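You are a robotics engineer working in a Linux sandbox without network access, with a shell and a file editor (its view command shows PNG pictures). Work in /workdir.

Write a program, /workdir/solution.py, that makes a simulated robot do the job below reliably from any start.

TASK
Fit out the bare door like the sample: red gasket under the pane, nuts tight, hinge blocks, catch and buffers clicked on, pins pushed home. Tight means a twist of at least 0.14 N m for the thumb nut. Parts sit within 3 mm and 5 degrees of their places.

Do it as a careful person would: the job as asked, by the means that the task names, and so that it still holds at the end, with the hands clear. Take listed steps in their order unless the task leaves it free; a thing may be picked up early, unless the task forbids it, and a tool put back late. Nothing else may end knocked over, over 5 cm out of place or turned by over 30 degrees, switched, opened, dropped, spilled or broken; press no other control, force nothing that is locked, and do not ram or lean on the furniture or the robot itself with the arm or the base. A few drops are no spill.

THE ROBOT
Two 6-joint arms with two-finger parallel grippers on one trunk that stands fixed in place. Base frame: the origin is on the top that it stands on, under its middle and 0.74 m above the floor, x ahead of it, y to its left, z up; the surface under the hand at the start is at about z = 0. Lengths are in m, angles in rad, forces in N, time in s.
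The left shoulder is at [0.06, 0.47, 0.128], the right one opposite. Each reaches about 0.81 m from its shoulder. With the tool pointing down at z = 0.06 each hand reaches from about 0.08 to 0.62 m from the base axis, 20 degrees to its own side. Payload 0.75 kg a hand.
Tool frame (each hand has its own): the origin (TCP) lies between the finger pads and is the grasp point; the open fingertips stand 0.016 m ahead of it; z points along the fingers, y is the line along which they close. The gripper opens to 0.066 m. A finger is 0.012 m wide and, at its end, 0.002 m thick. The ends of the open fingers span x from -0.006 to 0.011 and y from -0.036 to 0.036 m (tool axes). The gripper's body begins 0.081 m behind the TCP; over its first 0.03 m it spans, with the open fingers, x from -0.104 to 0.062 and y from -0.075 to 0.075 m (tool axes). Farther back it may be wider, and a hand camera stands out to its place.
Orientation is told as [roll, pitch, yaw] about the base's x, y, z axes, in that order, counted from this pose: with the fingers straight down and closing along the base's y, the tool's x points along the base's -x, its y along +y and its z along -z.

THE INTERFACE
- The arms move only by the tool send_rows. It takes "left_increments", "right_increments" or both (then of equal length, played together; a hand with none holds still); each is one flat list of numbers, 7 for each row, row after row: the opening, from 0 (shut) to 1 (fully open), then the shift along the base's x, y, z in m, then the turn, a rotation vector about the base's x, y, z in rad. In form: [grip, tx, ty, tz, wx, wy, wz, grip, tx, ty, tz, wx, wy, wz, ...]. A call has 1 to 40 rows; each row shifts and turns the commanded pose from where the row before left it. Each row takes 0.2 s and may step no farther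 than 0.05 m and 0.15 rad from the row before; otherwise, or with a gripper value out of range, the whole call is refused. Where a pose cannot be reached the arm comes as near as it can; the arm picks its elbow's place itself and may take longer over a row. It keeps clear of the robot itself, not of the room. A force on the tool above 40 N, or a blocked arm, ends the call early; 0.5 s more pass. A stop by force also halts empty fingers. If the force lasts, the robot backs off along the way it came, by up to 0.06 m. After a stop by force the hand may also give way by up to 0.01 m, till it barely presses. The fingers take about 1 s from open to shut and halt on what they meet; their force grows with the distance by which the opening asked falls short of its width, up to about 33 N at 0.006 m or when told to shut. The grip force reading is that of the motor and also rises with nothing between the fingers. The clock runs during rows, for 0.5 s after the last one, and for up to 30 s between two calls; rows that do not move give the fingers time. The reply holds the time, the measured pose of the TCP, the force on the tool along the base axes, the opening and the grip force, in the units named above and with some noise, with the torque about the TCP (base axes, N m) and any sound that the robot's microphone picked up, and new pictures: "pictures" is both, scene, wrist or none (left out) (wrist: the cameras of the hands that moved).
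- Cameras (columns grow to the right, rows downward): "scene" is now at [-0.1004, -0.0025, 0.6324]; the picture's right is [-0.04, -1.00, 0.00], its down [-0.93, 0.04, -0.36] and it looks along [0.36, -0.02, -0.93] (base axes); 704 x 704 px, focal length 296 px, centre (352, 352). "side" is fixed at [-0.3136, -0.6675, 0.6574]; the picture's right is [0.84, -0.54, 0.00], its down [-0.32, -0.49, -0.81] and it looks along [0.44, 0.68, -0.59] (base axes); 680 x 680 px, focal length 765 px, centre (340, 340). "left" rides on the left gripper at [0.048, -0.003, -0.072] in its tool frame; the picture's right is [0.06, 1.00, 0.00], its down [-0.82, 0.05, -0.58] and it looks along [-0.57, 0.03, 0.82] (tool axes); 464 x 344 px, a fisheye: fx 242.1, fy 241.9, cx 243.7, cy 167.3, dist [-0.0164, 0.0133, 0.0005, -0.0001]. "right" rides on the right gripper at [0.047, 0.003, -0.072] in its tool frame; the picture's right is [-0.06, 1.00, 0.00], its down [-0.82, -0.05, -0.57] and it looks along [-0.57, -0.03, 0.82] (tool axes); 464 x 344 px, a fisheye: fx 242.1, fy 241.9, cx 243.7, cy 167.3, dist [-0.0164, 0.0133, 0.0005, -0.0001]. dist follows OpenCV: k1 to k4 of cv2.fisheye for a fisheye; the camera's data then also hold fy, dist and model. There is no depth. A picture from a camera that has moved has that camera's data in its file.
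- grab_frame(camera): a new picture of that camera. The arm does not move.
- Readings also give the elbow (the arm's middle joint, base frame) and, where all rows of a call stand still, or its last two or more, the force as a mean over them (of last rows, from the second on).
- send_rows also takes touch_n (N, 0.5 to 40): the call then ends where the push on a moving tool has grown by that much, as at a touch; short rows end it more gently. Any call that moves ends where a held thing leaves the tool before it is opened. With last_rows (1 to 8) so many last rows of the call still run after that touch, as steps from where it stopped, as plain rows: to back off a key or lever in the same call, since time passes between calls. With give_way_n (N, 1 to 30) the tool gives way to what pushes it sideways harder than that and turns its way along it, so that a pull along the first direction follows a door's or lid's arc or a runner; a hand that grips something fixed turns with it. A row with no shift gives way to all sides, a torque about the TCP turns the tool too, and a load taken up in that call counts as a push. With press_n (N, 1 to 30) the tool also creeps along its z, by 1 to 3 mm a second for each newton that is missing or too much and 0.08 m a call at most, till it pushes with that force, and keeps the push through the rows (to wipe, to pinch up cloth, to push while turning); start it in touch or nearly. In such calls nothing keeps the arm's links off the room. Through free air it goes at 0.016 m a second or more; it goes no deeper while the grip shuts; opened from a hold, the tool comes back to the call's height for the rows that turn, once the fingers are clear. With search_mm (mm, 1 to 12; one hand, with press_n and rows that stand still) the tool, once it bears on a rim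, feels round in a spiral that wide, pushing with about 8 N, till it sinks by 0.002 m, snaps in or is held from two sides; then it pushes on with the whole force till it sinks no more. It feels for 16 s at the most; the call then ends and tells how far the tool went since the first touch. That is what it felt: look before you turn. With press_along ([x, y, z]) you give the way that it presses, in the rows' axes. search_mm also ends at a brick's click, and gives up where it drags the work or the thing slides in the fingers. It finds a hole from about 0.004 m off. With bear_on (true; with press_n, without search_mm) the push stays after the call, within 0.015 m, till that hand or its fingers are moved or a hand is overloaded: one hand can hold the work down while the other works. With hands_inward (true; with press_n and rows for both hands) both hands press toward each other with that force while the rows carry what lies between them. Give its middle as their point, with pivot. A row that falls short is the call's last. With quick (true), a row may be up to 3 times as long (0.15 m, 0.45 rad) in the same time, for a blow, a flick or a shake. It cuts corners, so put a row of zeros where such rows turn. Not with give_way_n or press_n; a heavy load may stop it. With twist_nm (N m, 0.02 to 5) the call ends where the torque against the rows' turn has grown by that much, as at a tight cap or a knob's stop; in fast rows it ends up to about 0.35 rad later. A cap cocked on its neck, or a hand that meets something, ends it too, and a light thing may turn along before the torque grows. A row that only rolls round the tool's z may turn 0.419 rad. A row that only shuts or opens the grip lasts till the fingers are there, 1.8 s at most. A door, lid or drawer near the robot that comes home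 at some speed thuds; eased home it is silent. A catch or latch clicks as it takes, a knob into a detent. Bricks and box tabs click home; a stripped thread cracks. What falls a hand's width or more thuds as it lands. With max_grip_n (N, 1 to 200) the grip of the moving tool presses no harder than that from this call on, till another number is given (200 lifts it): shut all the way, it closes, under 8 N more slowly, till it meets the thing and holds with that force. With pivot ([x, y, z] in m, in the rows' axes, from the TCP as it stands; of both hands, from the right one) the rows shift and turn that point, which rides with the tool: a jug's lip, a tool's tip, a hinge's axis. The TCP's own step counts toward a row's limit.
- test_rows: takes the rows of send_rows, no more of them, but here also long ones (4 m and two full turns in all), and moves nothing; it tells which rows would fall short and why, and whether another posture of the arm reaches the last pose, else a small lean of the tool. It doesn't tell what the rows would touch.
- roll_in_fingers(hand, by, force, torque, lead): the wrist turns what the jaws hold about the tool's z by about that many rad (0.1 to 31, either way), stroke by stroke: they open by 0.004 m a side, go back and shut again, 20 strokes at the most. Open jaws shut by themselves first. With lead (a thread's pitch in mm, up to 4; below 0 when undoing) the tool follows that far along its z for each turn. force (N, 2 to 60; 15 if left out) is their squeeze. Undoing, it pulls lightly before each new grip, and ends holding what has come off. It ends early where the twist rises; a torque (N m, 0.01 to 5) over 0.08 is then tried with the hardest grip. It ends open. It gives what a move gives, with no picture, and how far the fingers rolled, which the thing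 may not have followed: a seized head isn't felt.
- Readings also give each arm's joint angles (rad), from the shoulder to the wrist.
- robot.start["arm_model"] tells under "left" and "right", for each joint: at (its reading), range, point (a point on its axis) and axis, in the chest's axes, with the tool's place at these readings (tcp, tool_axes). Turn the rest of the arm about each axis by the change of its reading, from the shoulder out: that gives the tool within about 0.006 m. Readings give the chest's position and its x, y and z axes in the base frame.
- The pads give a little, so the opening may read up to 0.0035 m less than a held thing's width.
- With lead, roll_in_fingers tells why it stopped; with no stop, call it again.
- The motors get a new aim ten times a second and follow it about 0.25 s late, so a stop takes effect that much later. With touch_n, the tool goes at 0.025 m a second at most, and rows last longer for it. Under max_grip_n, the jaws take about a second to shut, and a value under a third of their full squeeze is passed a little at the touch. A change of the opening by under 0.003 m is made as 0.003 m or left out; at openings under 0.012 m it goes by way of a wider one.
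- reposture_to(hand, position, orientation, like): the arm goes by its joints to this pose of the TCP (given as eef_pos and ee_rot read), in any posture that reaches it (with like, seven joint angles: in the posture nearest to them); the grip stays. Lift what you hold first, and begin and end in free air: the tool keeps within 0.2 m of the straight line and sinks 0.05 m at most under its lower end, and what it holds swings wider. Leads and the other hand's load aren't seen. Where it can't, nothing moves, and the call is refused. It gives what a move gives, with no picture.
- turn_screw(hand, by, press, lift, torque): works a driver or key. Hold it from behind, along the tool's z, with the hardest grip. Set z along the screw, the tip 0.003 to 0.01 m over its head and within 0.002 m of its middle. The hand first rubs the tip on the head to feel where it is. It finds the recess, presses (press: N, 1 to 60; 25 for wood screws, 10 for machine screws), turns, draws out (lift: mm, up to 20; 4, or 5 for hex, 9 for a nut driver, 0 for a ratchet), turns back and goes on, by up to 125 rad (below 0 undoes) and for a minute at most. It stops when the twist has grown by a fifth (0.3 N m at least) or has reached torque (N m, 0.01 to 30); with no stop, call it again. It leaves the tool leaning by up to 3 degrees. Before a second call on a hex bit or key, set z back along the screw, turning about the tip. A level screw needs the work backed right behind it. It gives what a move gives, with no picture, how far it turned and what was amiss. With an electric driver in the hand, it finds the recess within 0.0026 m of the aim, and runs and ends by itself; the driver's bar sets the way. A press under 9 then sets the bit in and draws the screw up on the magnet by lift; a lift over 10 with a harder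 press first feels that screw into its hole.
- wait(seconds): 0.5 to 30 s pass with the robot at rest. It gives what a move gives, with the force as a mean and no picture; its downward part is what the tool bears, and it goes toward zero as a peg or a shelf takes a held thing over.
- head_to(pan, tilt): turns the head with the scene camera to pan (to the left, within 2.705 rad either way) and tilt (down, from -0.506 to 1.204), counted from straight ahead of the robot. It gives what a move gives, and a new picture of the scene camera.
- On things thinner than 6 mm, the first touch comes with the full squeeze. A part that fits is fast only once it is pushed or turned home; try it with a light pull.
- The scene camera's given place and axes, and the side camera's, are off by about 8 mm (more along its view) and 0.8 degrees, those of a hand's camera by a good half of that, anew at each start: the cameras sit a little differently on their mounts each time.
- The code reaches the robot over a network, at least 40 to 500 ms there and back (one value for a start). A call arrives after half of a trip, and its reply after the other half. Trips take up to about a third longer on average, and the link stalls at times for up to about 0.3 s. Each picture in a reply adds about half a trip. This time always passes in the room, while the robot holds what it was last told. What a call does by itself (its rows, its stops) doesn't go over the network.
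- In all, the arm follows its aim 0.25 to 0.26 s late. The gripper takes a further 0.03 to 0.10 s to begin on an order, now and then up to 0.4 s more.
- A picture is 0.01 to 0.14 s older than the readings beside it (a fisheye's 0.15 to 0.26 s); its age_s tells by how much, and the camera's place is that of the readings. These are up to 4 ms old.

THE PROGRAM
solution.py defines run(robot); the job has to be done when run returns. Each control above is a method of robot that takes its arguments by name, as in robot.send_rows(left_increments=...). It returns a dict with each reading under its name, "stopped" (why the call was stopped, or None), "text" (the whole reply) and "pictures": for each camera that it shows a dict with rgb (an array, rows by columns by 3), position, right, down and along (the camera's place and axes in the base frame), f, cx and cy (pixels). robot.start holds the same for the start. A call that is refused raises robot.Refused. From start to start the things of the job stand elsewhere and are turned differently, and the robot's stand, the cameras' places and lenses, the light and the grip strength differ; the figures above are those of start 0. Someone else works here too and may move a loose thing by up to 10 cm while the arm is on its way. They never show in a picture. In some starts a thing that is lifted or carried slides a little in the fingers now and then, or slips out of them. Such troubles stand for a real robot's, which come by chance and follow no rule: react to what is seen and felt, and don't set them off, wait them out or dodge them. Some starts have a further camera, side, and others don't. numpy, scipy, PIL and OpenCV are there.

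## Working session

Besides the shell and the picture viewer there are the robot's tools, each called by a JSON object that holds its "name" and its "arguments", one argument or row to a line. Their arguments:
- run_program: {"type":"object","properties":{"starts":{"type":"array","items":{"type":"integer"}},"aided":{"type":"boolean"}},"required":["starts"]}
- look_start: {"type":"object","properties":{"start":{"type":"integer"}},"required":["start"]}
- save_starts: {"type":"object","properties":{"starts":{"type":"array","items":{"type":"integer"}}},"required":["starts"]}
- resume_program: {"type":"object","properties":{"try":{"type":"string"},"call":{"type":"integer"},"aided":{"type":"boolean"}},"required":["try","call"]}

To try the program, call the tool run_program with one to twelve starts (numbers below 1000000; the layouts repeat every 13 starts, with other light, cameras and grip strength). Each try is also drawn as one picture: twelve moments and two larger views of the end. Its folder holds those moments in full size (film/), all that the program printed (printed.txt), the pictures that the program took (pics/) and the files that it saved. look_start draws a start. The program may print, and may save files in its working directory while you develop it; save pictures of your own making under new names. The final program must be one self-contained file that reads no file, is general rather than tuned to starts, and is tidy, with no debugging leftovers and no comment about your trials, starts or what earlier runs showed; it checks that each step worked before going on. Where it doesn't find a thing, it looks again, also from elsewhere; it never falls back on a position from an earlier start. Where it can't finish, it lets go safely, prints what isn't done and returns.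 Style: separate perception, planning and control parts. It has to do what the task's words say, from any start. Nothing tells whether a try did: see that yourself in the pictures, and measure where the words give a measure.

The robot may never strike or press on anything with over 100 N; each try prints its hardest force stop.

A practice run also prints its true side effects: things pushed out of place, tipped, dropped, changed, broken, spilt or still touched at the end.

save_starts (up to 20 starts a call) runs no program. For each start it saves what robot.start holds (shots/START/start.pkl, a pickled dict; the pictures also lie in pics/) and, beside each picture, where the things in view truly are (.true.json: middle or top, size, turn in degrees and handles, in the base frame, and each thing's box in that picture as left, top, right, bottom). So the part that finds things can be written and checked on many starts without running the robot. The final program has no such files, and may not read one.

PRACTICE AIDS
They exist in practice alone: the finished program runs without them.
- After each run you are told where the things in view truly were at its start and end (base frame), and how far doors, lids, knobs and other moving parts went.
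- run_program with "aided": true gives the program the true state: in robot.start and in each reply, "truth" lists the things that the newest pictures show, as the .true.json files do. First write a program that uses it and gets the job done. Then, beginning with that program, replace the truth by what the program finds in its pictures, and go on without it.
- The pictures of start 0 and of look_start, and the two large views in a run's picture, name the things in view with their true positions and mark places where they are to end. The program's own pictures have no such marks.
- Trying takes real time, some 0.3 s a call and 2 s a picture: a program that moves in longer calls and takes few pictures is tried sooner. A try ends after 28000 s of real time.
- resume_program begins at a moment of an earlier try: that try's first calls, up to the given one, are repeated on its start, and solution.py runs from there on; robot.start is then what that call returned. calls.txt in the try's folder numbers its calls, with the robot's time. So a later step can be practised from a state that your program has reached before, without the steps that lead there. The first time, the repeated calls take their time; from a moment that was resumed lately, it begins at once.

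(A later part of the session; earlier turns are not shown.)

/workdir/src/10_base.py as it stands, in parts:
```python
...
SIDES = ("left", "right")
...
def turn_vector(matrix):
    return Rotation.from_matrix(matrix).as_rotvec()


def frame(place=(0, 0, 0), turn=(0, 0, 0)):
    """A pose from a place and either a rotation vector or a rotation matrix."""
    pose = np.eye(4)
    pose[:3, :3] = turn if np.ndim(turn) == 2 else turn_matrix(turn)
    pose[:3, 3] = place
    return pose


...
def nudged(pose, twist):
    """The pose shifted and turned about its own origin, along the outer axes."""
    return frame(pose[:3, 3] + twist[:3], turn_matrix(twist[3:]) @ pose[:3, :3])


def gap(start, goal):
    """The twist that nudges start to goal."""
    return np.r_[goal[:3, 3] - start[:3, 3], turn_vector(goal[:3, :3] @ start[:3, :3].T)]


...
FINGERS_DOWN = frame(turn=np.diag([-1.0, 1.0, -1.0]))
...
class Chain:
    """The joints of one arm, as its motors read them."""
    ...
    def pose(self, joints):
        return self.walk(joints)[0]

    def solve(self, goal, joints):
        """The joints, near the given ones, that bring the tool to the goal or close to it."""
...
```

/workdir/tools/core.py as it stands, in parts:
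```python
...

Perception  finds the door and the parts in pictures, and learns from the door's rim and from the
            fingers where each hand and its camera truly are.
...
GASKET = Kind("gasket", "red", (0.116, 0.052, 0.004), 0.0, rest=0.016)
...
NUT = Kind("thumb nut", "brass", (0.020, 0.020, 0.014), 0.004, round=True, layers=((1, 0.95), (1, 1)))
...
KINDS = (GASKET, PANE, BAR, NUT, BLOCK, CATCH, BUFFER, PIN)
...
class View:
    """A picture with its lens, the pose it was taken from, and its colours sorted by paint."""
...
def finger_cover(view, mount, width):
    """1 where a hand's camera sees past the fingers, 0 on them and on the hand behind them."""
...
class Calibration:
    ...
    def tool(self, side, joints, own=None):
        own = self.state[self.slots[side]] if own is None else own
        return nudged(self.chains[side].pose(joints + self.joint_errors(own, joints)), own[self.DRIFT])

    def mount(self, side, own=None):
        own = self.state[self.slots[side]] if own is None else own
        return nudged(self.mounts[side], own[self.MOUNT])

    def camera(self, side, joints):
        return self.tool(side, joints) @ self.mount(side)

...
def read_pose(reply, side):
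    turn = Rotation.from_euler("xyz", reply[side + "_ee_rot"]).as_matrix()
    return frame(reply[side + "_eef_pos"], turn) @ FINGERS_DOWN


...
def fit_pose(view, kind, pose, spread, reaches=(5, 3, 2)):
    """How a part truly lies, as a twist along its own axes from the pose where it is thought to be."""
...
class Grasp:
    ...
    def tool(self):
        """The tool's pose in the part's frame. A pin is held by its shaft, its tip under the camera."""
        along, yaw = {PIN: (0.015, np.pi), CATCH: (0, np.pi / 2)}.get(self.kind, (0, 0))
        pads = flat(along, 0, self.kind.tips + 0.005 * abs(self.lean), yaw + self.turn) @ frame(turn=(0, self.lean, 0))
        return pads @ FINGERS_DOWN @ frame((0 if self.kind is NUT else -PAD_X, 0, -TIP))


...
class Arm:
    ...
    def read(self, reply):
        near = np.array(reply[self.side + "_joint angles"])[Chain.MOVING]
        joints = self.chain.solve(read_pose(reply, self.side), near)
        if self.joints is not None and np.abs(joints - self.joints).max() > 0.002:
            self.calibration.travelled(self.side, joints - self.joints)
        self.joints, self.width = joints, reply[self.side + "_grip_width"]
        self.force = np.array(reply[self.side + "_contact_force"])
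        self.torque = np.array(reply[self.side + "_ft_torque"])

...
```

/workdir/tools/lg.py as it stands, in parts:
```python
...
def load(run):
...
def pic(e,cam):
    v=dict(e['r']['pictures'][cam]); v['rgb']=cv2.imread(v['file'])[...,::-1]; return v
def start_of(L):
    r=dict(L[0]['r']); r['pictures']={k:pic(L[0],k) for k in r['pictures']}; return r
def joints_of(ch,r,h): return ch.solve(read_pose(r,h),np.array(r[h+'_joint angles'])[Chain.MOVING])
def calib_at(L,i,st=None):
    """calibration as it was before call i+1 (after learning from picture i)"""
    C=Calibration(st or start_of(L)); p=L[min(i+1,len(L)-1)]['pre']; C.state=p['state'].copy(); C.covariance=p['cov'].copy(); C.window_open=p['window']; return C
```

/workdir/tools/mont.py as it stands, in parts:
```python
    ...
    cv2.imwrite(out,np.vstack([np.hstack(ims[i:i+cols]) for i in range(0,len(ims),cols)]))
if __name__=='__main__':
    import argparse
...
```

```bash
cd /workdir; cat /tmp/a3.py; grep -l roll_in runs/*/calls.txt | head; grep -h -A3 "roll_in" runs/00[5-8]*/notes.txt 2>/dev/null | cut -c1-400 | head -30
```

```text
from lg import *
np.set_printoptions(precision=3)
L=load('009_start0'); st=start_of(L)
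ch=Chain(st,'left'); print(ch.limits.T)
e=L[54]; q=e['pre']['joints']['left']; print(q, np.array(e['kw']['left_increments']).reshape(-1,7))
P=ch.pose(q)
for r in np.array(e['kw']['left_increments']).reshape(-1,7):
    P=nudged(P,r[1:]); q=ch.solve(P,q); print(P[:3,3],q)
np.set_printoptions(precision=1)
# command tracking
for run in ('009_start0','009_start4'):
  L=load(run); st=start_of(L)
  for side in SIDES:
    ch=Chain(st,side); C=read_pose(st,side); C[:3,:3]=FINGERS_DOWN[:3,:3]; D=[]
    for e in L[1:]:
        if e['name']!='send_rows' or side+'_increments' not in e['kw']: continue
        if e['r']['stopped'] or 'press_n' in e['kw']: break
        for r in np.array(e['kw'][side+'_increments']).reshape(-1,7): C=nudged(C,r[1:])
        q=joints_of(ch,e['r'],side); D.append(np.r_[e['n'],gap(ch.pose(q),C)*1e3,(ch.solve(C,q)-q)*1e3])
    D=np.array(D); print(run,side); print(D[::3])
runs/006_start0/calls.txt
runs/006_start2/calls.txt
[182 346s]   > roll_in_fingers STOP:the grip shut on nothing stops so far: 1, the hardest at 40 N | fingers rolled: 4.363 | strokes: 4 | stopped: the grip shut on nothing
[182 346s]   rolled     miss [  -1.0   -3.9   -0.9   -8.1   13.1 1217.9] F [ 0.2 -0.3  0.6] w 0.0
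[184 347s]   > send_rows  stops so far: 1, the hardest at 40 N
[185 350s]   > send_rows  stops so far: 1, the hardest at 40 N
--
[80 190s]   > roll_in_fingers STOP:the grip shut on nothing fingers rolled: 2.443 | strokes: 2 | stopped: the grip shut on nothing
[80 190s]   rolled     miss [  -1.0    0.5   -2.1   13.8   -5.7 -681.5] F [-0.4 -0.5  1.0] w 0.0
[83 194s]   after: door NONE [ 0.0  0.0  0.0  0.0  0.0  0.0]
```

```bash
cd /workdir; grep -n -A75 "PLACE right thumb" runs/009_start1/notes.txt | cut -c1-180 | head -120
```

```text
91:[124 226s] PLACE right thumb nut at (36, 31) mm on the door
92-[126 233s]   door ok sur 3 share 0.99 33/34 49/49 56/56 [ 0.6  1.3  0.1  0.1  2.6  0.2]
93-[126 233s]   held sur 1 share 0.47 4/4 4/8 4/3 0/6 0/8 5/7 [-0.3 -0.1 -0.7 -0.6  0.8  0.0] w 18.4
94-[126 233s]   held sur 1 share 0.43 4/4 4/8 4/4 0/6 0/8 4/7 [ 0.7 -0.1 -2.7  0.2  8.3  0.0] w 18.4
95-[127 235s]   door ok sur 1 share 0.98 34/35 42/43 43/43 [-0.0  0.2 -0.2 -0.6  0.8  0.7]
96-[127 235s]   held sur 1 share 0.67 2/4 4/8 4/3 3/6 4/8 7/7 [-0.3 -0.1 -0.7 -2.6  1.4  0.0] w 18.4
97-[128 236s]    aimed [-1.0  1.1 15.7] q6 -2.60 F [-0.1 -0.5  1.7] Tz 0.070 w 18.4
98-[129 238s]    dip [-0.1 -0.8 10.8] q6 -2.61 F [ 1.2 -1.1  4.1] Tz 0.010 w 18.4
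99-[131 240s]    press [ 0.0 -0.2  8.1] q6 -2.61 F [ 1.2  0.4  1.8] Tz 0.030 w 18.4
100-[133 242s]    sign 1 [ 0.5  0.1  6.6] q6 -2.22 F [-0.3  0.1  0.7] Tz 0.070 w 18.4
101-[134 243s]    turn [ 0.1  0.2  4.7] q6 -1.46 F [ 0.9  0.3  3.9] Tz 0.050 w 18.4
102-[135 244s]    turn [ 0.1  0.3  4.6] q6 -0.71 F [ 2.4  4.1  9.7] Tz 0.060 w 18.4
103-[136 245s]    turn [ 0.1  0.5  4.3] q6 0.05 F [-1.1 -3.6  1.0] Tz 0.100 w 18.4
104-[140 251s]    regrip [ 3.0  0.6 -1.4] q6 -2.84 F [-1.6 -6.4  0.9] Tz -0.090 w 17.7
105-[141 252s]   > send_rows STOP:stopped in row 2 (right hand): the torque grew by the amount asked; the commanded pose is now the measured one stopped in row 2 (right hand): the 
106-[141 252s]    turn [ 2.9  0.4 -1.5] q6 -2.73 F [ 0.6  0.6  1.2] Tz -0.350 w 17.5
107-[144 255s]    tighten [ 2.9  0.4 -1.5] q6 -2.73 F [ 0.1  0.8  0.2] Tz 0.160 w 17.5
108-[146 257s]    tighten [ 2.8  0.3 -1.5] q6 -2.71 F [ 0.3 -0.1 -0.8] Tz 0.170 w 17.5
109-[148 259s]    tighten [ 2.8  0.3 -1.5] q6 -2.70 F [ 0.0  0.1 -1.0] Tz 0.380 w 17.5
110-[151 264s]   door ok sur 1 share 0.99 43/44 47/48 65/65 [-0.5  1.2 -0.5  0.3 -0.4  4.2]
111-[151 264s]   SEATED sur 1 share 0.74 8/9 5/8 8/8 8/8 9/9 8/8 3/8 0/8 [ 1.3  0.5  0.5  6.9  2.7 -0.0]
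112-[151 264s] TAKE right thumb nut [  47.5 -161.5    0.0]
113-[153 268s]   locate thumb nut mat sur 0 share 1.00 8/8 9/9 8/8 8/8 8/8 9/9 8/8 8/8 [-0.1  0.0  0.0  0.0  0.0  0.0]
114-[154 268s]   grasp turn 120 lean 0.0 crowd 0.00 1
115-[155 271s]   locate thumb nut mat sur 0 share 1.00 8/8 9/9 8/8 8/8 8/8 7/7 8/8 10/10 [-0.6  0.2  0.0  0.0  0.0 -0.0]
116-[158 275s]   gripped w 18.7 miss [ 1.7 -0.2  0.7  3.5  0.4 -5.2] F [ 0.6 -0.4  2.7]
117-[159 277s]   held sur 1 share 1.00 5/5 8/8 4/4 7/7 8/8 7/7 [ 0.6 -0.1  0.0 -0.6 -7.5  0.0] w 18.7
118:[160 277s] PLACE right thumb nut at (36, -31) mm on the door
119-[162 282s]   door ok sur 2 share 1.00 16/16 49/49 80/80 [-0.0 -0.8 -0.2 -3.4 -1.0 -1.2]
120-[162 282s]   held sur 0 share 0.71 6/5 8/8 4/4 1/6 3/8 5/7 [-0.1 -0.2 -0.6  0.1  4.4 -0.0] w 18.7
121-[163 284s]   door ok sur 0 share 1.00 8/8 48/48 78/78 [ 0.1 -0.1  0.1 -0.3  0.2  0.0]
122-[163 284s]   held sur 0 share 0.70 4/4 8/8 4/4 5/6 0/8 5/7 [ 0.1  0.0 -0.4  0.2  3.5 -0.0] w 18.7
123-[164 285s]    aimed [ 0.4 -0.8 17.0] q6 -2.49 F [ 0.6  8.6 -0.3] Tz -0.040 w 18.7
124-[165 286s]    dip [ 0.4  0.7  6.9] q6 -2.48 F [-0.1 -1.0  0.7] Tz 0.060 w 18.7
125-[167 289s]    press [ 0.1 -0.0  2.8] q6 -2.48 F [ 1.0 -0.5  3.0] Tz 0.060 w 18.7
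126-[169 290s]    sign 1 [-0.1 -0.2  2.8] q6 -2.09 F [ 0.0  0.2  1.9] Tz 0.070 w 18.7
127-[170 291s]    turn [-0.7 -0.8  2.7] q6 -1.37 F [-0.3 -2.2  0.4] Tz 0.110 w 18.7
128-[171 292s]    turn [-1.4 -0.5  2.6] q6 -0.66 F [ 0.4  1.6  5.9] Tz 0.060 w 18.7
129-[172 294s]    turn [-2.0  0.1  2.3] q6 0.05 F [ 1.4  1.2  5.8] Tz 0.080 w 18.7
130-[176 300s]    regrip [ 1.5  1.6  0.3] q6 -2.83 F [-1.0 -6.8  0.5] Tz -0.090 w 18.4
131-[177 301s]    turn [ 0.9 -0.6  0.1] q6 -1.88 F [-1.4 -4.8  4.6] Tz 0.070 w 18.4
132-[178 302s]    turn [-1.4 -1.7 -0.3] q6 -0.91 F [ 0.2  0.1  3.9] Tz 0.100 w 18.4
133-[179 304s]    turn [-3.5 -0.3 -0.3] q6 0.04 F [ 0.2  3.2  4.5] Tz 0.040 w 18.4
134-[183 310s]    regrip [-0.5  1.5 -2.6] q6 -2.85 F [-0.4 -4.2  0.4] Tz 0.000 w 17.8
135-[184 311s]   > send_rows STOP:stopped in row 2 (right hand): the torque grew by the amount asked; the commanded pose is now the measured one stopped in row 2 (right hand): the 
136-[184 311s]    turn [-0.6  1.5 -2.5] q6 -2.73 F [-0.4  0.7 -2.1] Tz -0.220 w 17.7
137-[187 313s]    tighten [-0.6  1.5 -2.5] q6 -2.73 F [-0.4 -2.5 -1.1] Tz 0.070 w 17.7
138-[189 316s]    tighten [-0.6  1.5 -2.5] q6 -2.72 F [ 0.0 -3.0 -2.0] Tz 0.180 w 17.7
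139-[191 318s]    tighten [-0.6  1.6 -2.6] q6 -2.69 F [-0.2  5.9  3.6] Tz 0.180 w 17.8
140-[193 320s]    tighten [-0.6  1.5 -2.5] q6 -2.68 F [-0.1 -3.8 -2.9] Tz 0.270 w 17.8
141-[195 322s]    tighten [-0.6  1.5 -2.5] q6 -2.65 F [-0.1 -3.3 -1.9] Tz 0.240 w 17.8
142-[197 324s]    tighten [-0.6  1.4 -2.5] q6 -2.64 F [ 0.1 -3.5 -1.2] Tz 0.280 w 17.8
143-[199 326s]    tighten [-0.5  1.5 -2.5] q6 -2.61 F [ 1.3  3.9  4.8] Tz 0.200 w 17.8
144-[201 329s]    tighten [-0.6  1.5 -2.5] q6 -2.59 F [-0.2 -2.2  0.1] Tz 0.280 w 17.8
145-[204 334s]   door ok sur 0 share 1.00 19/19 58/58 75/75 [ 0.8  1.0 -0.0 -0.0 -0.6  5.6]
146-[204 334s]   SEATED sur 0 share 0.91 9/9 8/8 8/8 8/8 9/9 8/8 8/8 2/8 [ 1.2  0.3  0.0  7.1  2.1 -0.0]
```

```bash
cd /workdir; cat > /tmp/a4.py <<'EOF'
from lg import *
np.set_printoptions(precision=1)
for run in ('009_start0','009_start4','009_start1','009_start2'):
  L=load(run); st=start_of(L)
  for side in SIDES:
    ch=Chain(st,side); C=read_pose(st,side); D=[]
    print(run,side,'start rot',np.array(st[side+'_ee_rot'])*1e3)
    for e in L[1:]:
        if e['name']!='send_rows' or side+'_increments' not in e['kw']: continue
        for r in np.array(e['kw'][side+'_increments']).reshape(-1,7): C=nudged(C,r[1:])
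        q=joints_of(ch,e['r'],side)
        if e['r']['stopped']: break
        if 'press_n' in e['kw']: break
        D.append(np.r_[e['n'],gap(ch.pose(q),C)*1e3,(ch.solve(C,q)-q)*1e3])
    D=np.array(D); print(' mean',D.mean(0)[1:]); print(' sd  ',D.std(0)[1:], len(D))
EOF
./py /tmp/a4.py
```

```text
009_start0 left start rot [ 0.0 21.0 -2.0]
 mean [  1.4  -2.1   1.7 -25.3  -5.8  -0.8  -5.3  -8.1   6.8  11.9 -24.6 -10.5]
 sd   [  2.3   2.1   5.7  15.2  16.9   4.8   5.3  13.2  15.4   8.7  18.8   7.6] 32
009_start0 right start rot [-7.0 14.0  4.0]
 mean [ 0.6  1.7  2.4 10.4 -2.3  1.8  0.3 -3.3 -3.6 -0.5 -6.7 -2.0]
 sd   [  1.4   2.6   2.9  16.6   8.1   5.5   6.8  11.8  10.5  11.0  11.5   6.8] 8
009_start4 left start rot [19.0 14.0 -7.0]
 mean [  0.8  -0.9  -5.8  -1.0 -20.9  -1.2   8.0   8.9  10.6 -20.6 -33.0  18.4]
 sd   [  2.0   3.0   4.9  13.9  16.0   6.7   8.3  13.7  16.0  12.6  20.3  13.8] 35
009_start4 right start rot [-14.0  16.0   6.0]
 mean [  0.3  -0.3  -4.3   9.1 -10.5   1.7   4.6  -1.1  22.0 -11.8 -34.7   7.8]
 sd   [  2.3   2.5   4.7  20.9  12.4   6.9   8.4  19.4  26.8  13.0  26.5  12.2] 22
009_start1 left start rot [16.0 14.0 -3.0]
 mean [  1.6  -2.3  -5.8  -1.9 -20.1  -1.4   9.7  15.8   5.0 -21.1 -30.9  21.2]
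 sd   [  1.9   2.6   5.3  14.8  11.4   6.9   7.7  16.9  10.4   9.6  13.6  12.4] 65
009_start1 right start rot [-16.0  12.0   7.0]
 mean [  1.2   2.5  -1.4  23.5   4.1  -1.4  -4.8  -1.6  12.4   2.8 -38.2  -2.9]
 sd   [  2.2   2.2   5.4  19.5  11.6   7.3   9.1  15.3  21.2  12.1  27.4  10.7] 19
009_start2 left start rot [  0.0  21.0   0.0]
 mean [ 0.3 -2.2 -0.9  0.9 -0.7 -0.3  1.9 10.9 -9.9 -1.0 -1.2  2.7]
 sd   [  2.2   2.4   5.6  14.9   7.1   6.9   7.6  14.4  10.0   8.5  10.2  10.2] 65
009_start2 right start rot [-9.0 14.0  2.0]
 mean [ 1.4  2.2  3.0  9.4 -6.1 -0.8  0.6  1.2 -8.8 -5.9 -2.6  4.1]
 sd   [  1.9   2.1   5.1  12.5   7.6   5.3   5.8  12.9  11.2   8.6  11.3   8.3] 19
```

```bash
cd /workdir; cat > /tmp/a4.py <<'EOF'
from lg import *
from scipy.optimize import least_squares
np.set_printoptions(precision=1)
for run in ('009_start0','009_start4','009_start1','009_start2','009_start3','009_start5'):
  L=load(run); st=start_of(L)
  for side in SIDES:
    ch=Chain(st,side); C=read_pose(st,side); S=[]; C0=C.copy()
    for e in L[1:]:
        if e['name']!='send_rows' or side+'_increments' not in e['kw']: continue
        for r in np.array(e['kw'][side+'_increments']).reshape(-1,7): C=nudged(C,r[1:])
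        q=joints_of(ch,e['r'],side)
        if e['r']['stopped']: break
        if 'press_n' in e['kw']: break
        if abs(e['r'][side+'_contact_force'][2])<7: S.append((C.copy(),q,e['n']))
    def res(x,full=False):
        D=np.array([ch.solve(frame(x[3:6]*1e-3)@C@frame(turn=x[:3]*1e-3),q)-q for C,q,n in S])*1e3
        return D if full else np.r_[D[:,3]/1.5,(D[:,4]-x[6])/1.5,D[:,5]/5,D[:,0]/4,x[3:6]/5,D[:,1]/30,D[:,2]/30]
    x=least_squares(res,np.zeros(7),diff_step=None,x_scale=1,jac='3-point',loss='soft_l1',max_nfev=8).x
    D=res(x,True)
    print(run,side,len(S),'fit',x,'start cmd tilt',gap(FINGERS_DOWN,C0@frame(turn=x[:3]*1e-3))[3:]*1e3); print('    mean',D.mean(0),'sd',D.std(0))
    if run=='009_start1' and side=='left': print(np.c_[[s[2] for s in S],D,[s[1] for s in S]])
EOF
./py /tmp/a4.py
```

```text
009_start0 left 29 fit [  1.6 -18.2  -2.0   0.8  -1.1   3.0  -6.3] start cmd tilt [-1.6  2.8 -0.0]
    mean [ -0.7  -5.7 -11.3   2.1  -4.0   0.1] sd [ 3.4  9.5  9.8  2.3  4.6  5.1]
009_start0 right 8 fit [ -7.8 -13.4   1.8   0.3   0.7  -0.3 -16.5] start cmd tilt [ 0.7  0.6  2.3]
    mean [  0.2  -6.3   0.8   0.1 -16.2   0.0] sd [ 3.7  9.2  7.8  1.6  3.1  3.1]
009_start4 left 31 fit [ 18.8 -16.0  -0.2  -0.6  -1.3   8.6  -1.0] start cmd tilt [ 0.2 -2.0 -6.9]
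    mean [ 0.6 -6.5 -4.7  0.7 -6.0 -0.6] sd [  6.1   9.4  10.7   2.5   4.3   6.6]
009_start4 right 21 fit [-18.3 -15.7   0.4  -0.4   3.1   7.8  -3.1] start cmd tilt [ 4.3  0.3  5.7]
    mean [ 0.8 -2.8 -8.8  2.7 -4.0 -1.5] sd [  6.2   9.4  10.8   3.7   6.8   5.2]
009_start1 left 61 fit [ 16.9 -14.2  -3.2  -0.4   0.1  12.5   9.1] start cmd tilt [-0.9 -0.2  0.1]
    mean [ -1.0 -11.7 -12.3   0.8   8.3   1.1] sd [ 5.3  8.8  9.6  3.1  4.9  6.0]
[[  2.0  -5.9  -4.7 -28.1   1.2  11.8  -2.2  -0.6  -0.2   1.9  -0.0   1.5  -0.1]
 [ 16.0   6.0  -8.8 -27.7  -1.8  13.5  16.3   1.2   0.1   1.8   0.0   1.3   1.2]
 [ 18.0  -3.6 -12.0  -7.2  -2.9   9.2   3.1   1.2   0.1   1.9  -0.0   1.1  -0.2]
 [ 20.0   4.4  -8.9 -28.3   3.5  14.1  -3.4   1.3   0.2   1.8  -0.0   1.2  -1.5]
 [ 22.0  -4.9 -30.8  -7.4   1.2  11.6  11.4   1.2   0.1   2.0  -0.0   1.1   2.5]
 [ 24.0  -3.0 -13.4  -6.4  -0.1  13.4   2.2   1.1   0.1   2.0  -0.0   1.0   1.1]
 [ 26.0   4.9  -9.3 -26.0   3.4  12.2  -7.0   1.3   0.2   1.9  -0.0   1.1   0.6]
 [ 27.0 -11.4  -2.3 -31.8   2.7  12.5  -9.1  -0.5  -0.2   1.9  -0.0   1.5  -0.0]
 [ 29.0  12.5 -18.6  -4.3  -2.9   7.0   3.6   0.6  -0.4   2.4  -0.0   1.2  -0.9]
 [ 31.0   6.4 -10.2  -2.3  -0.8  10.6   7.9   0.7  -0.3   2.5  -0.0   0.9  -0.9]
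 [ 32.0  -6.0  -9.2  -2.2   1.1   8.4  -5.1   0.7  -0.2   2.5  -0.0   0.8  -0.9]
 [ 33.0  -2.3  -7.6  -5.0  -2.4  13.7   9.5   0.7  -0.2   2.5  -0.0   0.8  -0.9]
 [ 34.0  -4.5 -12.0  -4.3   0.0   9.8   3.7   0.7  -0.2   2.5  -0.0   0.8  -0.9]
 [ 35.0  -2.3 -18.7 -20.7   1.9   6.7   0.9   0.7  -0.3   2.4  -0.0   1.1  -0.9]
 [ 38.0   5.1  -6.8 -23.9   3.3  10.2   3.2   1.3   0.3   1.7  -0.0   1.2  -0.7]
 [ 39.0   5.6  -7.1  -4.0   1.9   1.4  -5.4   1.3   0.3   1.7  -0.0   1.1  -0.7]
 [ 40.0   5.7  -6.9  -7.1   5.4   7.0   4.9   1.3   0.4   1.8  -0.0   1.0  -0.7]
 [ 43.0  -2.7  15.3  -0.6  -1.3 -19.4   2.1   1.3   0.4   1.8  -0.0   1.0  -0.7]
 [ 44.0  -2.1 -33.1 -21.0   2.6   6.2   2.0   1.3   0.3   1.7  -0.0   1.2  -0.7]
 [ 46.0  -6.0 -22.8  -5.3   2.1   8.0  -2.3   0.5  -0.1   2.1  -0.0   1.1  -1.1]
 [ 48.0  -3.3  -7.8  -3.1  -0.2   6.3  10.1   0.5  -0.0   2.2  -0.0   1.0  -1.1]
 [ 49.0   6.7 -10.0  -1.2   0.9   4.6   4.9   0.5  -0.0   2.3  -0.0   0.9  -1.1]
 [ 50.0   3.8 -11.1  -6.1   4.9  12.0  -5.7   0.5   0.0   2.3  -0.0   0.9  -1.1]
 [ 51.0   3.5 -25.3  -6.2   1.9   9.3   7.6   0.5   0.0   2.3  -0.0   0.9  -1.1]
 [ 52.0   3.7 -25.0  -6.1   1.9   8.8   1.9   0.5   0.0   2.3  -0.0   0.9  -1.1]
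 [ 53.0   2.8 -22.3 -20.3   0.4   3.0   3.6   0.5  -0.1   2.2  -0.0   1.0  -1.1]
 [ 56.0   2.1 -11.0 -22.0   0.9  10.0   0.5   1.3   0.3   1.7  -0.0   1.2  -0.7]
 [ 57.0   0.6 -11.2  -4.5  -0.7   7.4  -9.2   1.3   0.3   1.7  -0.0   1.1  -0.7]
 [ 58.0  -2.5 -13.4   0.0   4.7   0.7   0.9   1.3   0.4   1.8  -0.0   1.0  -0.7]
 [ 59.0  -2.4  -5.8  -7.5   1.6   9.4   2.8   1.3   0.4   1.8  -0.0   1.0  -0.7]
 [ 60.0  -8.7  -6.9  -7.0   1.9  11.0  -6.2   1.3   0.4   1.8  -0.0   1.0  -0.7]
 [ 61.0  -8.7  -7.3  -6.4   5.8   8.4  -4.3   1.3   0.4   1.8  -0.0   1.0  -0.7]
 [ 62.0  -3.8 -28.2 -26.6  -0.4  12.2   0.5   1.3   0.3   1.7  -0.0   1.2  -0.7]
 [ 64.0   1.3 -13.0  -6.4   0.3   6.2  -0.8   1.8  -0.5   2.4  -0.0   1.2   0.0]
 [ 66.0  -4.6  -6.6  -7.6  -1.6  10.8   0.2   1.8  -0.3   2.5  -0.0   0.9  -0.0]
 [ 67.0   7.1  -7.3  -3.5  -3.3   7.2  12.8   1.8  -0.2   2.6  -0.0   0.8  -0.0]
 [ 70.0  -0.5 -12.4 -27.0   0.1  10.8   5.0   1.8  -0.4   2.5  -0.0   1.1  -0.0]
 [ 73.0  -7.4  -8.8 -25.1   5.3   7.7  -8.0   1.2   0.4   1.6  -0.1   1.2  -0.7]
 [ 74.0  -9.0  -6.3 -12.7   7.9  11.2  -8.2   1.2   0.4   1.6  -0.0   1.1  -0.7]
 [ 75.0 -10.5 -10.2  -7.3   5.5   4.9  -6.3   1.2   0.4   1.6  -0.0   1.1  -0.7]
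 [ 76.0  -5.2  -5.7 -13.7  -7.8  13.8   7.0   1.2   0.4   1.6  -0.0   1.1  -0.7]
 [ 77.0   1.0  -7.3  -7.3  -1.0   4.0  -1.3   1.2   0.4   1.6  -0.1   1.1  -0.7]
 [ 78.0  -7.7  -5.6  -6.9   4.1   2.4  -4.4   1.2   0.4   1.7  -0.0   1.1  -0.7]
 [ 79.0  -7.9  -4.9  -8.5   5.9   4.7  -3.5   1.2   0.4   1.7  -0.0   1.1  -0.7]
 [ 80.0  -4.3 -29.1 -23.8  -1.0   6.8  -0.3   1.2   0.3   1.6  -0.0   1.2  -0.7]
 [ 82.0  -3.9 -10.1  -5.7  -0.7   4.5  12.0   1.1  -0.6   2.5  -0.0   1.3   0.0]
 [ 86.0  -4.6  -8.2  -1.6   0.6   4.8  -4.5   1.1  -0.2   2.5  -0.0   1.1   0.1]
 [ 87.0   6.0  -3.7  -4.5  -0.5   8.9  -2.6   1.1  -0.2   2.5  -0.0   1.0   0.0]
 [ 88.0   2.0  -5.3  -5.8   0.2   8.0  -0.9   1.1  -0.1   2.5  -0.0   1.0   0.0]
 [ 89.0   1.4 -10.3  -5.9   2.6   9.9  -1.8   1.1  -0.1   2.5  -0.0   1.0   0.0]
 [ 90.0  -5.0 -15.7 -23.0  -8.7  13.4  -1.5   1.1  -0.3   2.4  -0.0   1.3   0.1]
 [ 93.0   2.4  -6.2 -28.2  -0.5  12.8  -7.6   1.4   0.4   1.5  -0.2   1.5  -0.5]
 [ 94.0  -8.6  -5.0  -5.2   5.8   3.3   4.7   1.4   0.4   1.6  -0.2   1.4  -0.5]
 [ 95.0   3.6  -7.9 -26.9  -1.8  13.4   6.2   1.4   0.6   1.4  -0.3   1.6  -0.4]
 [ 96.0   6.9 -34.9 -22.9  -4.7   9.5   3.5   1.4   0.6   1.4  -0.3   1.6  -0.4]
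 [ 97.0   4.0  -7.7 -21.8   0.5   8.0  -0.6   1.4   0.6   1.4  -0.3   1.6  -0.4]
 [ 98.0   3.5  -9.0  -5.6  -0.7   6.0   6.0   1.4   0.6   1.4  -0.3   1.6  -0.4]
 [ 99.0  -3.0  -4.4  -8.9   0.7  10.3   7.1   1.4   0.6   1.4  -0.3   1.5  -0.4]
 [100.0  -3.3  -4.8 -12.5  -0.4  13.8   7.5   1.4   0.6   1.4  -0.3   1.5  -0.4]
 [101.0  -2.5 -31.3 -31.1  -1.3  13.2  -6.9   1.4   0.5   1.4  -0.3   1.7  -0.5]
 [102.0  -1.8 -19.3  -9.1   4.9   6.6  11.7  -0.5  -0.3   1.9  -0.0   1.5  -0.0]]
009_start1 right 19 fit [-14.0  -8.2  -0.3  -0.5   0.0   7.2  -1.8] start cmd tilt [-2.0  3.8  7.4]
    mean [-0.7 -8.0 -6.9  0.7 -6.7  1.1] sd [  4.4  10.2  10.6   3.2   8.6   5.2]
009_start2 left 56 fit [ -0.3 -20.0  -0.9   0.6  -0.1   4.2  -8.2] start cmd tilt [ 0.3  1.0  0.9]
    mean [-0.0 -9.1 -2.8  0.1 -8.0 -0.1] sd [  5.1  10.1   9.1   2.5   5.4   5.9]
009_start2 right 19 fit [ -7.3 -12.5   1.2  -0.8  -0.3   4.1   1.6] start cmd tilt [-1.7  1.5  0.9]
    mean [ -1.7 -13.2  -7.3   0.4   0.7   0.6] sd [  3.9  10.3   8.2   1.9   5.1   5.1]
009_start3 left 56 fit [ 19.9 -14.2   3.3  -0.5  -1.0   7.6  -5.0] start cmd tilt [-3.0 -0.2 -8.4]
    mean [-0.3 -5.3 -7.5  0.6 -5.6 -0.5] sd [  4.0  10.0   7.0   2.3   4.3   4.7]
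009_start3 right 38 fit [-21.2 -13.4   0.8  -0.5   0.0   8.2  -3.2] start cmd tilt [ 2.2  0.6  6.3]
    mean [  0.5 -16.3  -8.2   0.7   0.7  -1.6] sd [  4.9  13.7  10.7   2.3   4.4   5.5]
009_start5 left 60 fit [ -1.7 -19.1  -2.2   2.1  -0.6   4.8  -8.4] start cmd tilt [ 3.8 -0.1 -7.8]
    mean [ -1.2 -13.1  -8.7   0.2  -7.6  -0.1] sd [  5.3  14.7   7.2   2.2   4.1   5.5]
009_start5 right 8 fit [ -4.5 -14.8   0.8   0.5   1.1   1.5 -11.8] start cmd tilt [-0.5  1.2  2.3]
    mean [ -0.6  -5.5  -3.1  -0.5 -11.9   0.6] sd [ 2.4  8.3  9.3  1.8  3.2  4.7]
```

```bash
cd /workdir; cat > /tmp/a5.py <<'EOF'
from lg import *
from scipy.optimize import least_squares
np.set_printoptions(precision=1)
for run in ('009_start0','009_start4','009_start1','009_start2','009_start3','009_start5'):
  L=load(run); st=start_of(L)
  for side in SIDES:
    ch=Chain(st,side); C=read_pose(st,side); C[:3,:3]=FINGERS_DOWN[:3,:3]; segs=[[]]; why=['start']
    for e in L[1:]:
        if e['name']!='send_rows' or side+'_increments' not in e['kw']: continue
        for r in np.array(e['kw'][side+'_increments']).reshape(-1,7): C=nudged(C,r[1:])
        q=joints_of(ch,e['r'],side)
        if e['r']['stopped']:
            C=ch.pose(q); segs.append([]); why.append('%d %s'%(e['n'],e['r']['stopped'][30:70])); continue
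        if abs(e['r'][side+'_contact_force'][2])<7 and 'press_n' not in e['kw']:
            # position from the slack model, orientation tracked
            P=ch.pose(q+np.array([0,-10e-3,-10e-3,0,0,0])); P[:3,:3]=C[:3,:3]
            segs[-1].append((P,q,e['n']))
    for S,w in zip(segs,why):
      if len(S)<6: continue
      def res(x,full=False):
        D=np.array([ch.solve(C@frame(turn=x[:3]*1e-3),q)-q for C,q,n in S])*1e3
        return D if full else np.r_[D[:,3]/3,(D[:,4]-x[3])/10,D[:,5]/6,x[:3]/50]
      x=least_squares(res,np.zeros(4),jac='3-point',max_nfev=4).x
      D=res(x,True)
      print(run,side,len(S),w,'fit',x,' mean',D.mean(0)[3:],'sd',D.std(0)[3:])
EOF
./py /tmp/a5.py
```

```text
009_start0 left 29 start fit [ 1.3 -0.2  0.9  0.1]  mean [ 0.8  0.1  0.0] sd [  2.2  16.8   5.6]
009_start0 right 8 start fit [-0.1  0.8 -2.3 -2.2]  mean [-0.2 -2.2  0.0] sd [ 1.7  8.0  5.3]
009_start4 left 31 start fit [-0.0 -0.2  5.5  3.8]  mean [ 0.1  4.3  0.2] sd [  2.4  14.3   7.5]
009_start4 right 21 start fit [ 0.1 -0.7 -4.1  3.2]  mean [ 0.6  3.2  0.0] sd [  3.0  11.8   6.5]
009_start1 left 61 start fit [ 0.5  1.1  3.1  5.7]  mean [-0.0  5.7  0.0] sd [  3.0  15.5   6.8]
009_start1 right 23 start fit [-1.2  0.9 -6.7 -0.9]  mean [ 0.7 -1.8  1.9] sd [  1.4  12.4   8.0]
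009_start1 right 25 141  the torque grew by the amount asked; th fit [ 2.8  5.0 -3.0  2.6]  mean [  3.1  24.8   9.4] sd [  4.6  18.0  10.4]
009_start1 right 20 184  the torque grew by the amount asked; th fit [ 2.6  4.2 -4.6  1.8]  mean [  4.5  17.2  14.8] sd [  4.5  12.6   6.7]
009_start2 left 56 start fit [-0.7  2.3 -1.0  1.2]  mean [-0.1  1.2 -0.0] sd [  2.5  16.8   7.1]
009_start2 right 64 start fit [ 0.2  3.7 -5.8  0.5]  mean [-0.9  1.5  2.6] sd [  3.0   8.9  10.7]
009_start2 right 86 164  the held thing left the tool; the comma fit [-6.8  0.6 -1.5  0.9]  mean [-2.4 18.8 11.4] sd [ 14.2  15.8  10.6]
009_start3 left 59 start fit [ 1.9 -0.6  6.4  1.3]  mean [ 0.7  2.1  1.1] sd [  2.3  14.8   5.6]
009_start3 right 38 start fit [-1.2 -0.1 -3.6 -5.4]  mean [ 0.3 -8.4  0.5] sd [  2.2  21.7   6.5]
009_start5 left 60 start fit [-1.2  4.0  4.7 -2.8]  mean [ 1.1 -8.4  3.4] sd [  2.3  19.5   6.6]
009_start5 right 8 start fit [ 0.5  2.2 -3.3 -0.4]  mean [-0.2 -0.4  0.0] sd [ 1.7  8.7  5.6]
```

```bash
cd /workdir; sed -i 's/max_nfev=4/method="lm",max_nfev=40/; s/jac=.3-point.,//; s/(D\[:,4\]-x\[3\])\/10/(D[:,4])\/15/; s/x\[:3\]\/50\]/x\/50]/' /tmp/a5.py; sed -i 's/for run in .*/for run in ("009_start1","009_start2","009_start0"):/' /tmp/a5.py; ./py /tmp/a5.py; ./py - <<'EOF'
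from lg import *
np.set_printoptions(precision=1)
L=load('009_start1'); st=start_of(L); ch=Chain(st,'right')
for e in L[139:150]:
    q=joints_of(ch,e['r'],'right'); print(e['n'],q*1e3,gap(frame(turn=FINGERS_DOWN[:3,:3]),ch.pose(q))[:3]*1e3, ch.pose(q)[:2,2]*1e3, e['r']['stopped'])
print(L[141]['r']['text'])
EOF
```

```text
009_start1 left 61 start fit [ 0.2  0.6  3.2  0.0]  mean [-0.1  5.1  0.0] sd [  3.1  15.4   6.8]
009_start1 right 23 start fit [-1.7  0.9 -8.8  0.0]  mean [ 0.5 -1.6  0.0] sd [  1.3  12.6   8.0]
009_start1 right 25 141  the torque grew by the amount asked; th fit [ 11.3  22.4 -14.8   0.0]  mean [ 0.6  0.3  0.0] sd [  2.2  14.3  10.3]
009_start1 right 20 184  the torque grew by the amount asked; th fit [  8.7  20.1 -22.5   0.0]  mean [ 1.1 -7.6  0.0] sd [ 1.7  8.5  5.7]
009_start2 left 56 start fit [-0.6  2.2 -1.0  0.0]  mean [-0.1  1.0 -0.0] sd [  2.5  16.8   7.1]
009_start2 right 64 start fit [ 0.6  4.2 -8.6  0.0]  mean [-1.0  1.9  0.0] sd [  3.0   8.9  10.6]
009_start2 right 86 164  the held thing left the tool; the comma fit [-26.3   4.0 -11.2   0.0]  mean [-0.0  2.6  0.0] sd [  2.6  11.5  10.5]
009_start0 left 29 start fit [ 1.3 -0.4  1.0  0.0]  mean [ 0.7  0.2  0.0] sd [  2.2  16.8   5.7]
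009_start0 right 8 start fit [-0.2  1.3 -2.1  0.0]  mean [ 0.0 -2.0  0.0] sd [ 1.7  8.3  5.2]
139 [ 1308.1   708.2  1144.3   -72.8  1312.9 -2822.6] [ 209.6   32.1   34.7] [ 61.4 -41.2] None
140 [ 1309.2   708.2  1144.8   -71.1  1310.8 -2836.8] [ 208.8   32.6   34.5] [ 60.4 -39.2] None
141 [ 1309.4   707.9  1145.8   -71.0  1308.8 -2728.2] [ 208.7   32.8   34.4] [ 60.5 -37.7] stopped in row 2 (right hand): the torque grew by the amount asked; the commanded pose is now the measured oneTraceback (most recent call last):
  File "<stdin>", line 5, in <module>
  File "/workdir/tools/lg.py", line 22, in joints_of
    def joints_of(ch,r,h): return ch.solve(read_pose(r,h),np.array(r[h+'_joint angles'])[Chain.MOVING])
                                           ~~~~~~~~~^^^^^
  File "/workdir/tools/core.py", line 612, in read_pose
    turn = Rotation.from_euler("xyz", reply[side + "_ee_rot"]).as_matrix()
                                      ~~~~~^^^^^^^^^^^^^^^^^^
KeyError: 'right_ee_rot'
```

```bash
cd /workdir; ./py - <<'EOF'
from lg import *
np.set_printoptions(precision=1)
for run,stops in (('009_start1',(141,184)),('009_start2',(164,))):
  L=load(run); st=start_of(L); side='right'; ch=Chain(st,side); C=FINGERS_DOWN.copy()
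  for e in L[1:]:
    if e['name']!='send_rows' or side+'_increments' not in e['kw']: continue
    C0=C.copy(); rows=np.array(e['kw'][side+'_increments']).reshape(-1,7)
    for r in rows: C=nudged(C,r[1:])
    q=joints_of(ch,e['r'],side); M=ch.pose(q)
    if e['r']['stopped']:
        print(run,e['n'],len(rows),e['r']['stopped'][:90],'pre-call offset in tool frame',turn_vector(Mp[:3,:3].T@C0[:3,:3])*1e3,'at stop', turn_vector(M[:3,:3].T@Mp[:3,:3])*1e3)
        z=M[:3,:3].T@C0[:3,2]; print('   z of pre-call command in the measured frame -> offset',np.array([-z[1],z[0]])*1e3)
        C=M@frame(turn=np.array({141:[11.3,22.4,-14.8],184:[8.7,20.1,-22.5],164:[0,0,0]}.get(e['n'],[0,0,0]))*1e-3)
    Mp=M
EOF
```

```text
009_start1 141 3 stopped in row 2 (right hand): the torque grew by the amount asked; the commanded pose is  pre-call offset in tool frame [  8.4  22.2   9.4] at stop [  -0.7   -1.3 -108.4]
   z of pre-call command in the measured frame -> offset [  9.9  20.0]
009_start1 184 3 stopped in row 2 (right hand): the torque grew by the amount asked; the commanded pose is  pre-call offset in tool frame [ 3.5 14.8 -2.3] at stop [   2.6   -1.9 -114.8]
   z of pre-call command in the measured frame -> offset [  7.7  12.3]
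009_start2 164 3 stopped in row 3 (right hand): the held thing left the tool; the commanded pose is now the pre-call offset in tool frame [-10.0 -24.6  22.6] at stop [  -1.6   19.2 -960.5]
   z of pre-call command in the measured frame -> offset [-18.7  10.9]
```

```bash
cd /workdir; cat > /tmp/h1.py <<'EOF'
from lg import *
import core
KN={k.name:k for k in KINDS}
def view_at(L,i,st,side):
    e=L[i]; C=calib_at(L,i,st); q=L[min(i+1,len(L)-1)]['pre']['joints'][side]
    v=View(pic(e,side)); v.pose=C.camera(side,q); w=e['r'].get(side+'_grip_width') or 0.02
    v.clear=finger_cover(v,C.mount(side),w); return v,C,q,w
if __name__=='__main__':
  old=View.level
  def new(self,name):
    if name=='brass': return self.rgb[...,0]-self.rgb[...,2]
    return old(self,name)
  for run in sys.argv[2:]:
    L=load(run); st=start_of(L)
    for i,e in enumerate(L):
        for side in SIDES:
            if i and side in e['r']['pictures'] and e['pre']['held'][side] and e['name']=='send_rows':
                name,held=e['pre']['held'][side]; kind=KN[name]
                if sys.argv[1] not in name: continue
                v,C,q,w=view_at(L,i,st,side); T=C.tool(side,q)
                if kind is GASKET: kind=replace(kind,size=(kind.size[0],w,kind.size[2]))
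                ap=np.abs(held[:3,:3].T); out=''
                for lev in ((old,new) if kind is NUT else (old,)):
                  View.level=lev
                  for slide,tilt,re in ((0.0005,0.01,(4,3,2)),(0.004,0.15,(14,7,4,2))):
                    f=fit_pose(v,kind,T@held,np.r_[ap@[slide,0.0004,slide],ap@[0.01,tilt,0.015]],re)
                    out+=' | '+('NONE' if not f else 'sur %2.0f %3d/%3d %s'%(f.surprise,f.support.sum(),f.shown.sum(),(f.values*1e3)[[0,1,2,3,4]]))
                print(run[-6:],e['n'],name[:9],out)
EOF
./py /tmp/h1.py nut 009_start0 009_start1 009_start2; ./py /tmp/h1.py block 009_start3 009_start4 009_start5;  ./py /tmp/h1.py bar 009_start0 009_start1 009_start2
```

```text
start1 123 thumb nut  | sur  0  38/ 37 [ 0.1 -0.2 -0.1  3.1 -0.1] | sur  1  38/ 38 [  1.8  -0.2  -2.6   3.4 -28.6] | sur  0  39/ 38 [ 0.1 -0.1 -0.1  2.3  0.3] | sur  1  39/ 38 [  1.2  -0.2  -1.9   2.8 -11.7]
start1 126 thumb nut  | sur  1  16/ 36 [-0.4 -0.1 -0.4 -0.5 -1.1] | sur  1  16/ 37 [ 0.6 -0.1 -2.7  0.5 11.2] | sur  0  15/ 36 [-0.2 -0.0 -0.2 -0.1 -0.9] | sur  0  15/ 37 [ 0.1  0.0 -0.8  0.0  0.8]
start1 127 thumb nut  | sur  1  25/ 36 [-0.4 -0.0 -0.4 -2.7 -1.4] | sur  1  26/ 37 [  1.6  -0.2  -3.4   0.0 -29.4] | sur  1  23/ 38 [-0.3  0.1 -0.2 -5.0 -1.7] | sur  0  24/ 38 [  0.4   0.1  -1.0  -2.6 -17.5]
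start1 159 thumb nut  | sur  1  38/ 38 [ 0.4 -0.1  0.2 -0.4 -0.4] | sur  1  39/ 39 [  2.5  -0.1  -2.0  -0.1 -73.9] | sur  1  39/ 38 [ 0.4 -0.1  0.2 -0.9  0.2] | sur  0  39/ 39 [  1.5  -0.1  -0.9  -0.7 -40.8]
start1 162 thumb nut  | sur  1  27/ 37 [-0.2 -0.2 -0.2  0.2  0.4] | sur  1  27/ 37 [ 0.7 -0.2 -2.4  0.8 17.2] | sur  0  28/ 37 [-0.0 -0.1 -0.0  1.1 -0.4] | sur  0  26/ 38 [  0.9  -0.1  -1.1   1.4 -26.8]
start1 163 thumb nut  | sur  0  26/ 37 [ 0.0  0.0 -0.1  0.1  1.0] | sur  0  26/ 37 [ 1.2  0.0 -2.4  0.5  2.7] | sur  0  27/ 38 [ 0.2  0.1  0.1 -1.3  0.9] | sur  0  27/ 38 [  0.6   0.1  -0.3  -1.0 -11.5]
start2 109 thumb nut  | sur  0  33/ 39 [ 0.3 -0.1  0.2 -1.6  0.1] | sur  0  34/ 39 [  1.0  -0.1  -0.3  -1.5 -34.0] | sur  0  33/ 39 [ 0.2 -0.1  0.2 -0.6  0.3] | sur  0  33/ 39 [-0.2 -0.0  0.8 -0.4 -2.0]
start2 112 thumb nut  | sur  1  23/ 39 [-0.2  0.1 -0.2  4.6 -1.7] | sur  1  25/ 41 [  2.2  -0.1  -2.7   4.9 -77.1] | sur  2  25/ 40 [-0.3 -0.3 -0.1  7.1 -2.5] | sur  4  27/ 38 [   1.4    0.3    1.4   -3.2 -250.4]
start2 113 thumb nut  | NONE | sur  3  18/ 37 [   0.1    0.0    3.6    0.6 -238.3] | sur  5  20/ 39 [-0.9  0.2 -0.2  1.5 -9.9] | sur  3  23/ 37 [   0.1    0.0    3.6    0.3 -237.5]
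start2 192 thumb nut  | sur  0  36/ 38 [-0.1  0.2 -0.1  2.8 -0.2] | sur  1  39/ 39 [  1.6   0.0  -2.3   3.1 -49.2] | sur  0  38/ 38 [-0.1 -0.1 -0.0  1.1 -1.6] | sur  0  38/ 38 [  0.4  -0.1  -0.4   1.3 -25.5]
start2 195 thumb nut  | sur  5  34/ 36 [-0.8 -0.1 -0.7  2.6 -2.4] | sur  2  35/ 39 [ 1.0 -0.3 -4.1  4.1 -2.6] | sur  3  29/ 36 [-0.7 -0.2 -0.4  5.4 -0.7] | sur  1  33/ 37 [-0.9 -0.1 -0.9  5.7 35.0]
start2 196 thumb nut  | sur  2  25/ 37 [-0.5 -0.1 -0.3  6.1 -5.5] | sur  2  27/ 37 [   1.4    0.1    0.2    1.3 -223.7] | sur  0  29/ 37 [ 0.2  0.1  0.1  3.2  0.1] | sur  2  33/ 36 [   0.1    0.2    2.7    1.2 -196.9]
start3 70 hinge blo  | sur  1 121/128 [ 0.3  0.0  0.4  0.3 -1.5] | sur  0 122/128 [-0.2  0.1  1.3 -0.6 -6.6]
start3 72 hinge blo  | sur  0 126/127 [-0.0  0.0  0.0  2.9 -1.6] | sur  0 125/127 [-0.2  0.0  0.3  2.9 -2.5]
start3 73 hinge blo  | sur  8 117/122 [ 0.2 -0.0  1.1  2.4 17.9] | sur  2 116/121 [-1.9  0.2  4.3  3.7 30.9]
start3 89 hinge blo  | sur  1 133/133 [ 0.1 -0.1 -0.1  0.6  5.7] | sur  0 133/132 [-0.2 -0.1 -0.5  0.8  9.4]
start3 92 hinge blo  | sur  1 129/133 [ 0.0  0.2 -0.1  6.0 -0.9] | sur  1 128/130 [-0.2  0.2 -0.4  6.2 -3.3]
start3 93 hinge blo  | sur  0  83/131 [-0.0 -0.0 -0.0 -1.3 -2.4] | sur  0  82/131 [-0.2  0.0 -0.4 -0.2 -9.0]
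start3 131 hinge blo  | sur  0 137/142 [ 0.1 -0.0  0.1 -0.4 -1.3] | sur  0 137/142 [ 0.1 -0.0  0.0 -0.5 -2.5]
start3 134 hinge blo  | sur  0 136/142 [ 0.0 -0.1 -0.0 -1.8 -0.0] | sur  0 137/141 [ 0.1 -0.1 -0.1 -1.7 -0.3]
start3 135 hinge blo  | sur  1 138/142 [-0.0  0.2 -0.0  3.3  0.5] | sur  1 139/142 [-0.0  0.2  0.0  3.4  0.6]
start3 137 hinge blo  | sur  0 137/142 [ 0.0  0.0  0.1  2.3 -3.3] | sur  0 138/142 [-0.0  0.0  0.3  1.9 -6.0]
start3 138 hinge blo  | sur  0  81/142 [-0.0  0.0 -0.0 -0.8  1.7] | sur  0  79/141 [ 0.1 -0.0 -0.3 -1.4  6.2]
start3 139 hinge blo  | sur  0 139/142 [ 0.0  0.1 -0.1  1.0  2.6] | sur  0 138/141 [ 0.2  0.1 -0.4  1.4  4.5]
start3 141 hinge blo  | sur  0 138/142 [ 0.0 -0.0  0.0 -0.2  1.0] | sur  0 138/142 [-0.0 -0.0  0.1  0.0  1.8]
start3 142 hinge blo  | sur  0  76/142 [ 0.0 -0.0 -0.0 -0.9  0.1] | sur  0  76/142 [ 0.1 -0.0 -0.1 -1.0  1.1]
start3 143 hinge blo  | sur  0 138/141 [ 0.0  0.1 -0.1  1.2  2.1] | sur  0 138/141 [ 0.2  0.1 -0.4  1.7  3.7]
start4 71 hinge blo  | sur  1 122/127 [ 0.1  0.0 -0.0 -1.8 -1.0] | sur  1 122/125 [ 0.4 -0.0 -0.5 -2.4 -3.1]
start4 73 hinge blo  | sur  0 116/126 [ 0.1  0.1 -0.0  1.1 -2.5] | sur  0 117/126 [ 0.3  0.1 -0.3  0.5 -5.8]
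start4 74 hinge blo  | sur  0  92/125 [ 0.0 -0.0 -0.0 -1.5 -1.0] | sur  2 103/119 [-2.3  0.1  5.5  1.7 48.0]
start1 70 glazing b  | sur  4 271/284 [-0.6 -0.3  0.3 -0.2 15.3] | sur  0 272/284 [-0.6 -0.3  0.3 -0.1 17.1]
start1 73 glazing b  | sur  1 282/283 [-0.1  0.1  0.4 -1.3 -4.6] | sur  0 283/283 [-0.0  0.1  0.6 -1.5 -5.6]
start1 74 glazing b  | sur  0 275/282 [ 0.0 -0.0  0.1 -1.1 -4.3] | sur  0 275/283 [ 0.1 -0.0  0.1 -1.1 -4.9]
start1 90 glazing b  | sur  4 124/286 [ 0.0  0.2 -0.5 -2.1 15.3] | sur 11 256/276 [ -2.8  -0.1  -0.6  11.8 417.0]
start1 93 glazing b  | sur  3 116/286 [-0.0  0.1 -0.4 -0.5  8.8] | sur  9 276/281 [ -3.3  -0.3  -1.3   7.1 397.2]
start1 94 glazing b  | sur 92 187/287 [-0.1 -0.1 -0.6  0.4 95.2] | sur  2 284/284 [ -2.0  -0.2  -1.1  -1.1 204.9]
start2 71 glazing b  | sur  5 174/249 [-0.3 -0.6  0.1 -1.6 14.9] | sur  3 180/246 [ 0.3 -0.7 -0.5 -1.8 36.6]
start2 74 glazing b  | sur  5 226/250 [ -0.3   0.1   0.6  -0.4 -18.8] | sur  0 228/252 [ -0.5   0.1   0.7  -0.8 -22.4]
start2 75 glazing b  | sur  1 231/252 [-0.0 -0.0  0.2  2.7 -8.6] | sur  0 229/250 [ 0.4 -0.0  0.6  2.6 -7.9]
start2 89 glazing b  | sur  5 167/250 [-0.0 -0.5 -0.2  2.4 11.8] | sur  4 166/253 [-1.0 -0.5 -1.5  2.2 12.5]
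start2 92 glazing b  | sur  1 251/249 [-0.1 -0.0  0.1  1.3 -7.7] | sur  0 254/257 [ -1.2  -0.0  -0.8   2.3 -13.2]
start2 93 glazing b  | sur  1 251/249 [ 0.0 -0.0  0.0  0.2 -7.9] | sur  0 252/251 [ 0.2 -0.0  0.2  0.2 -7.9]
```

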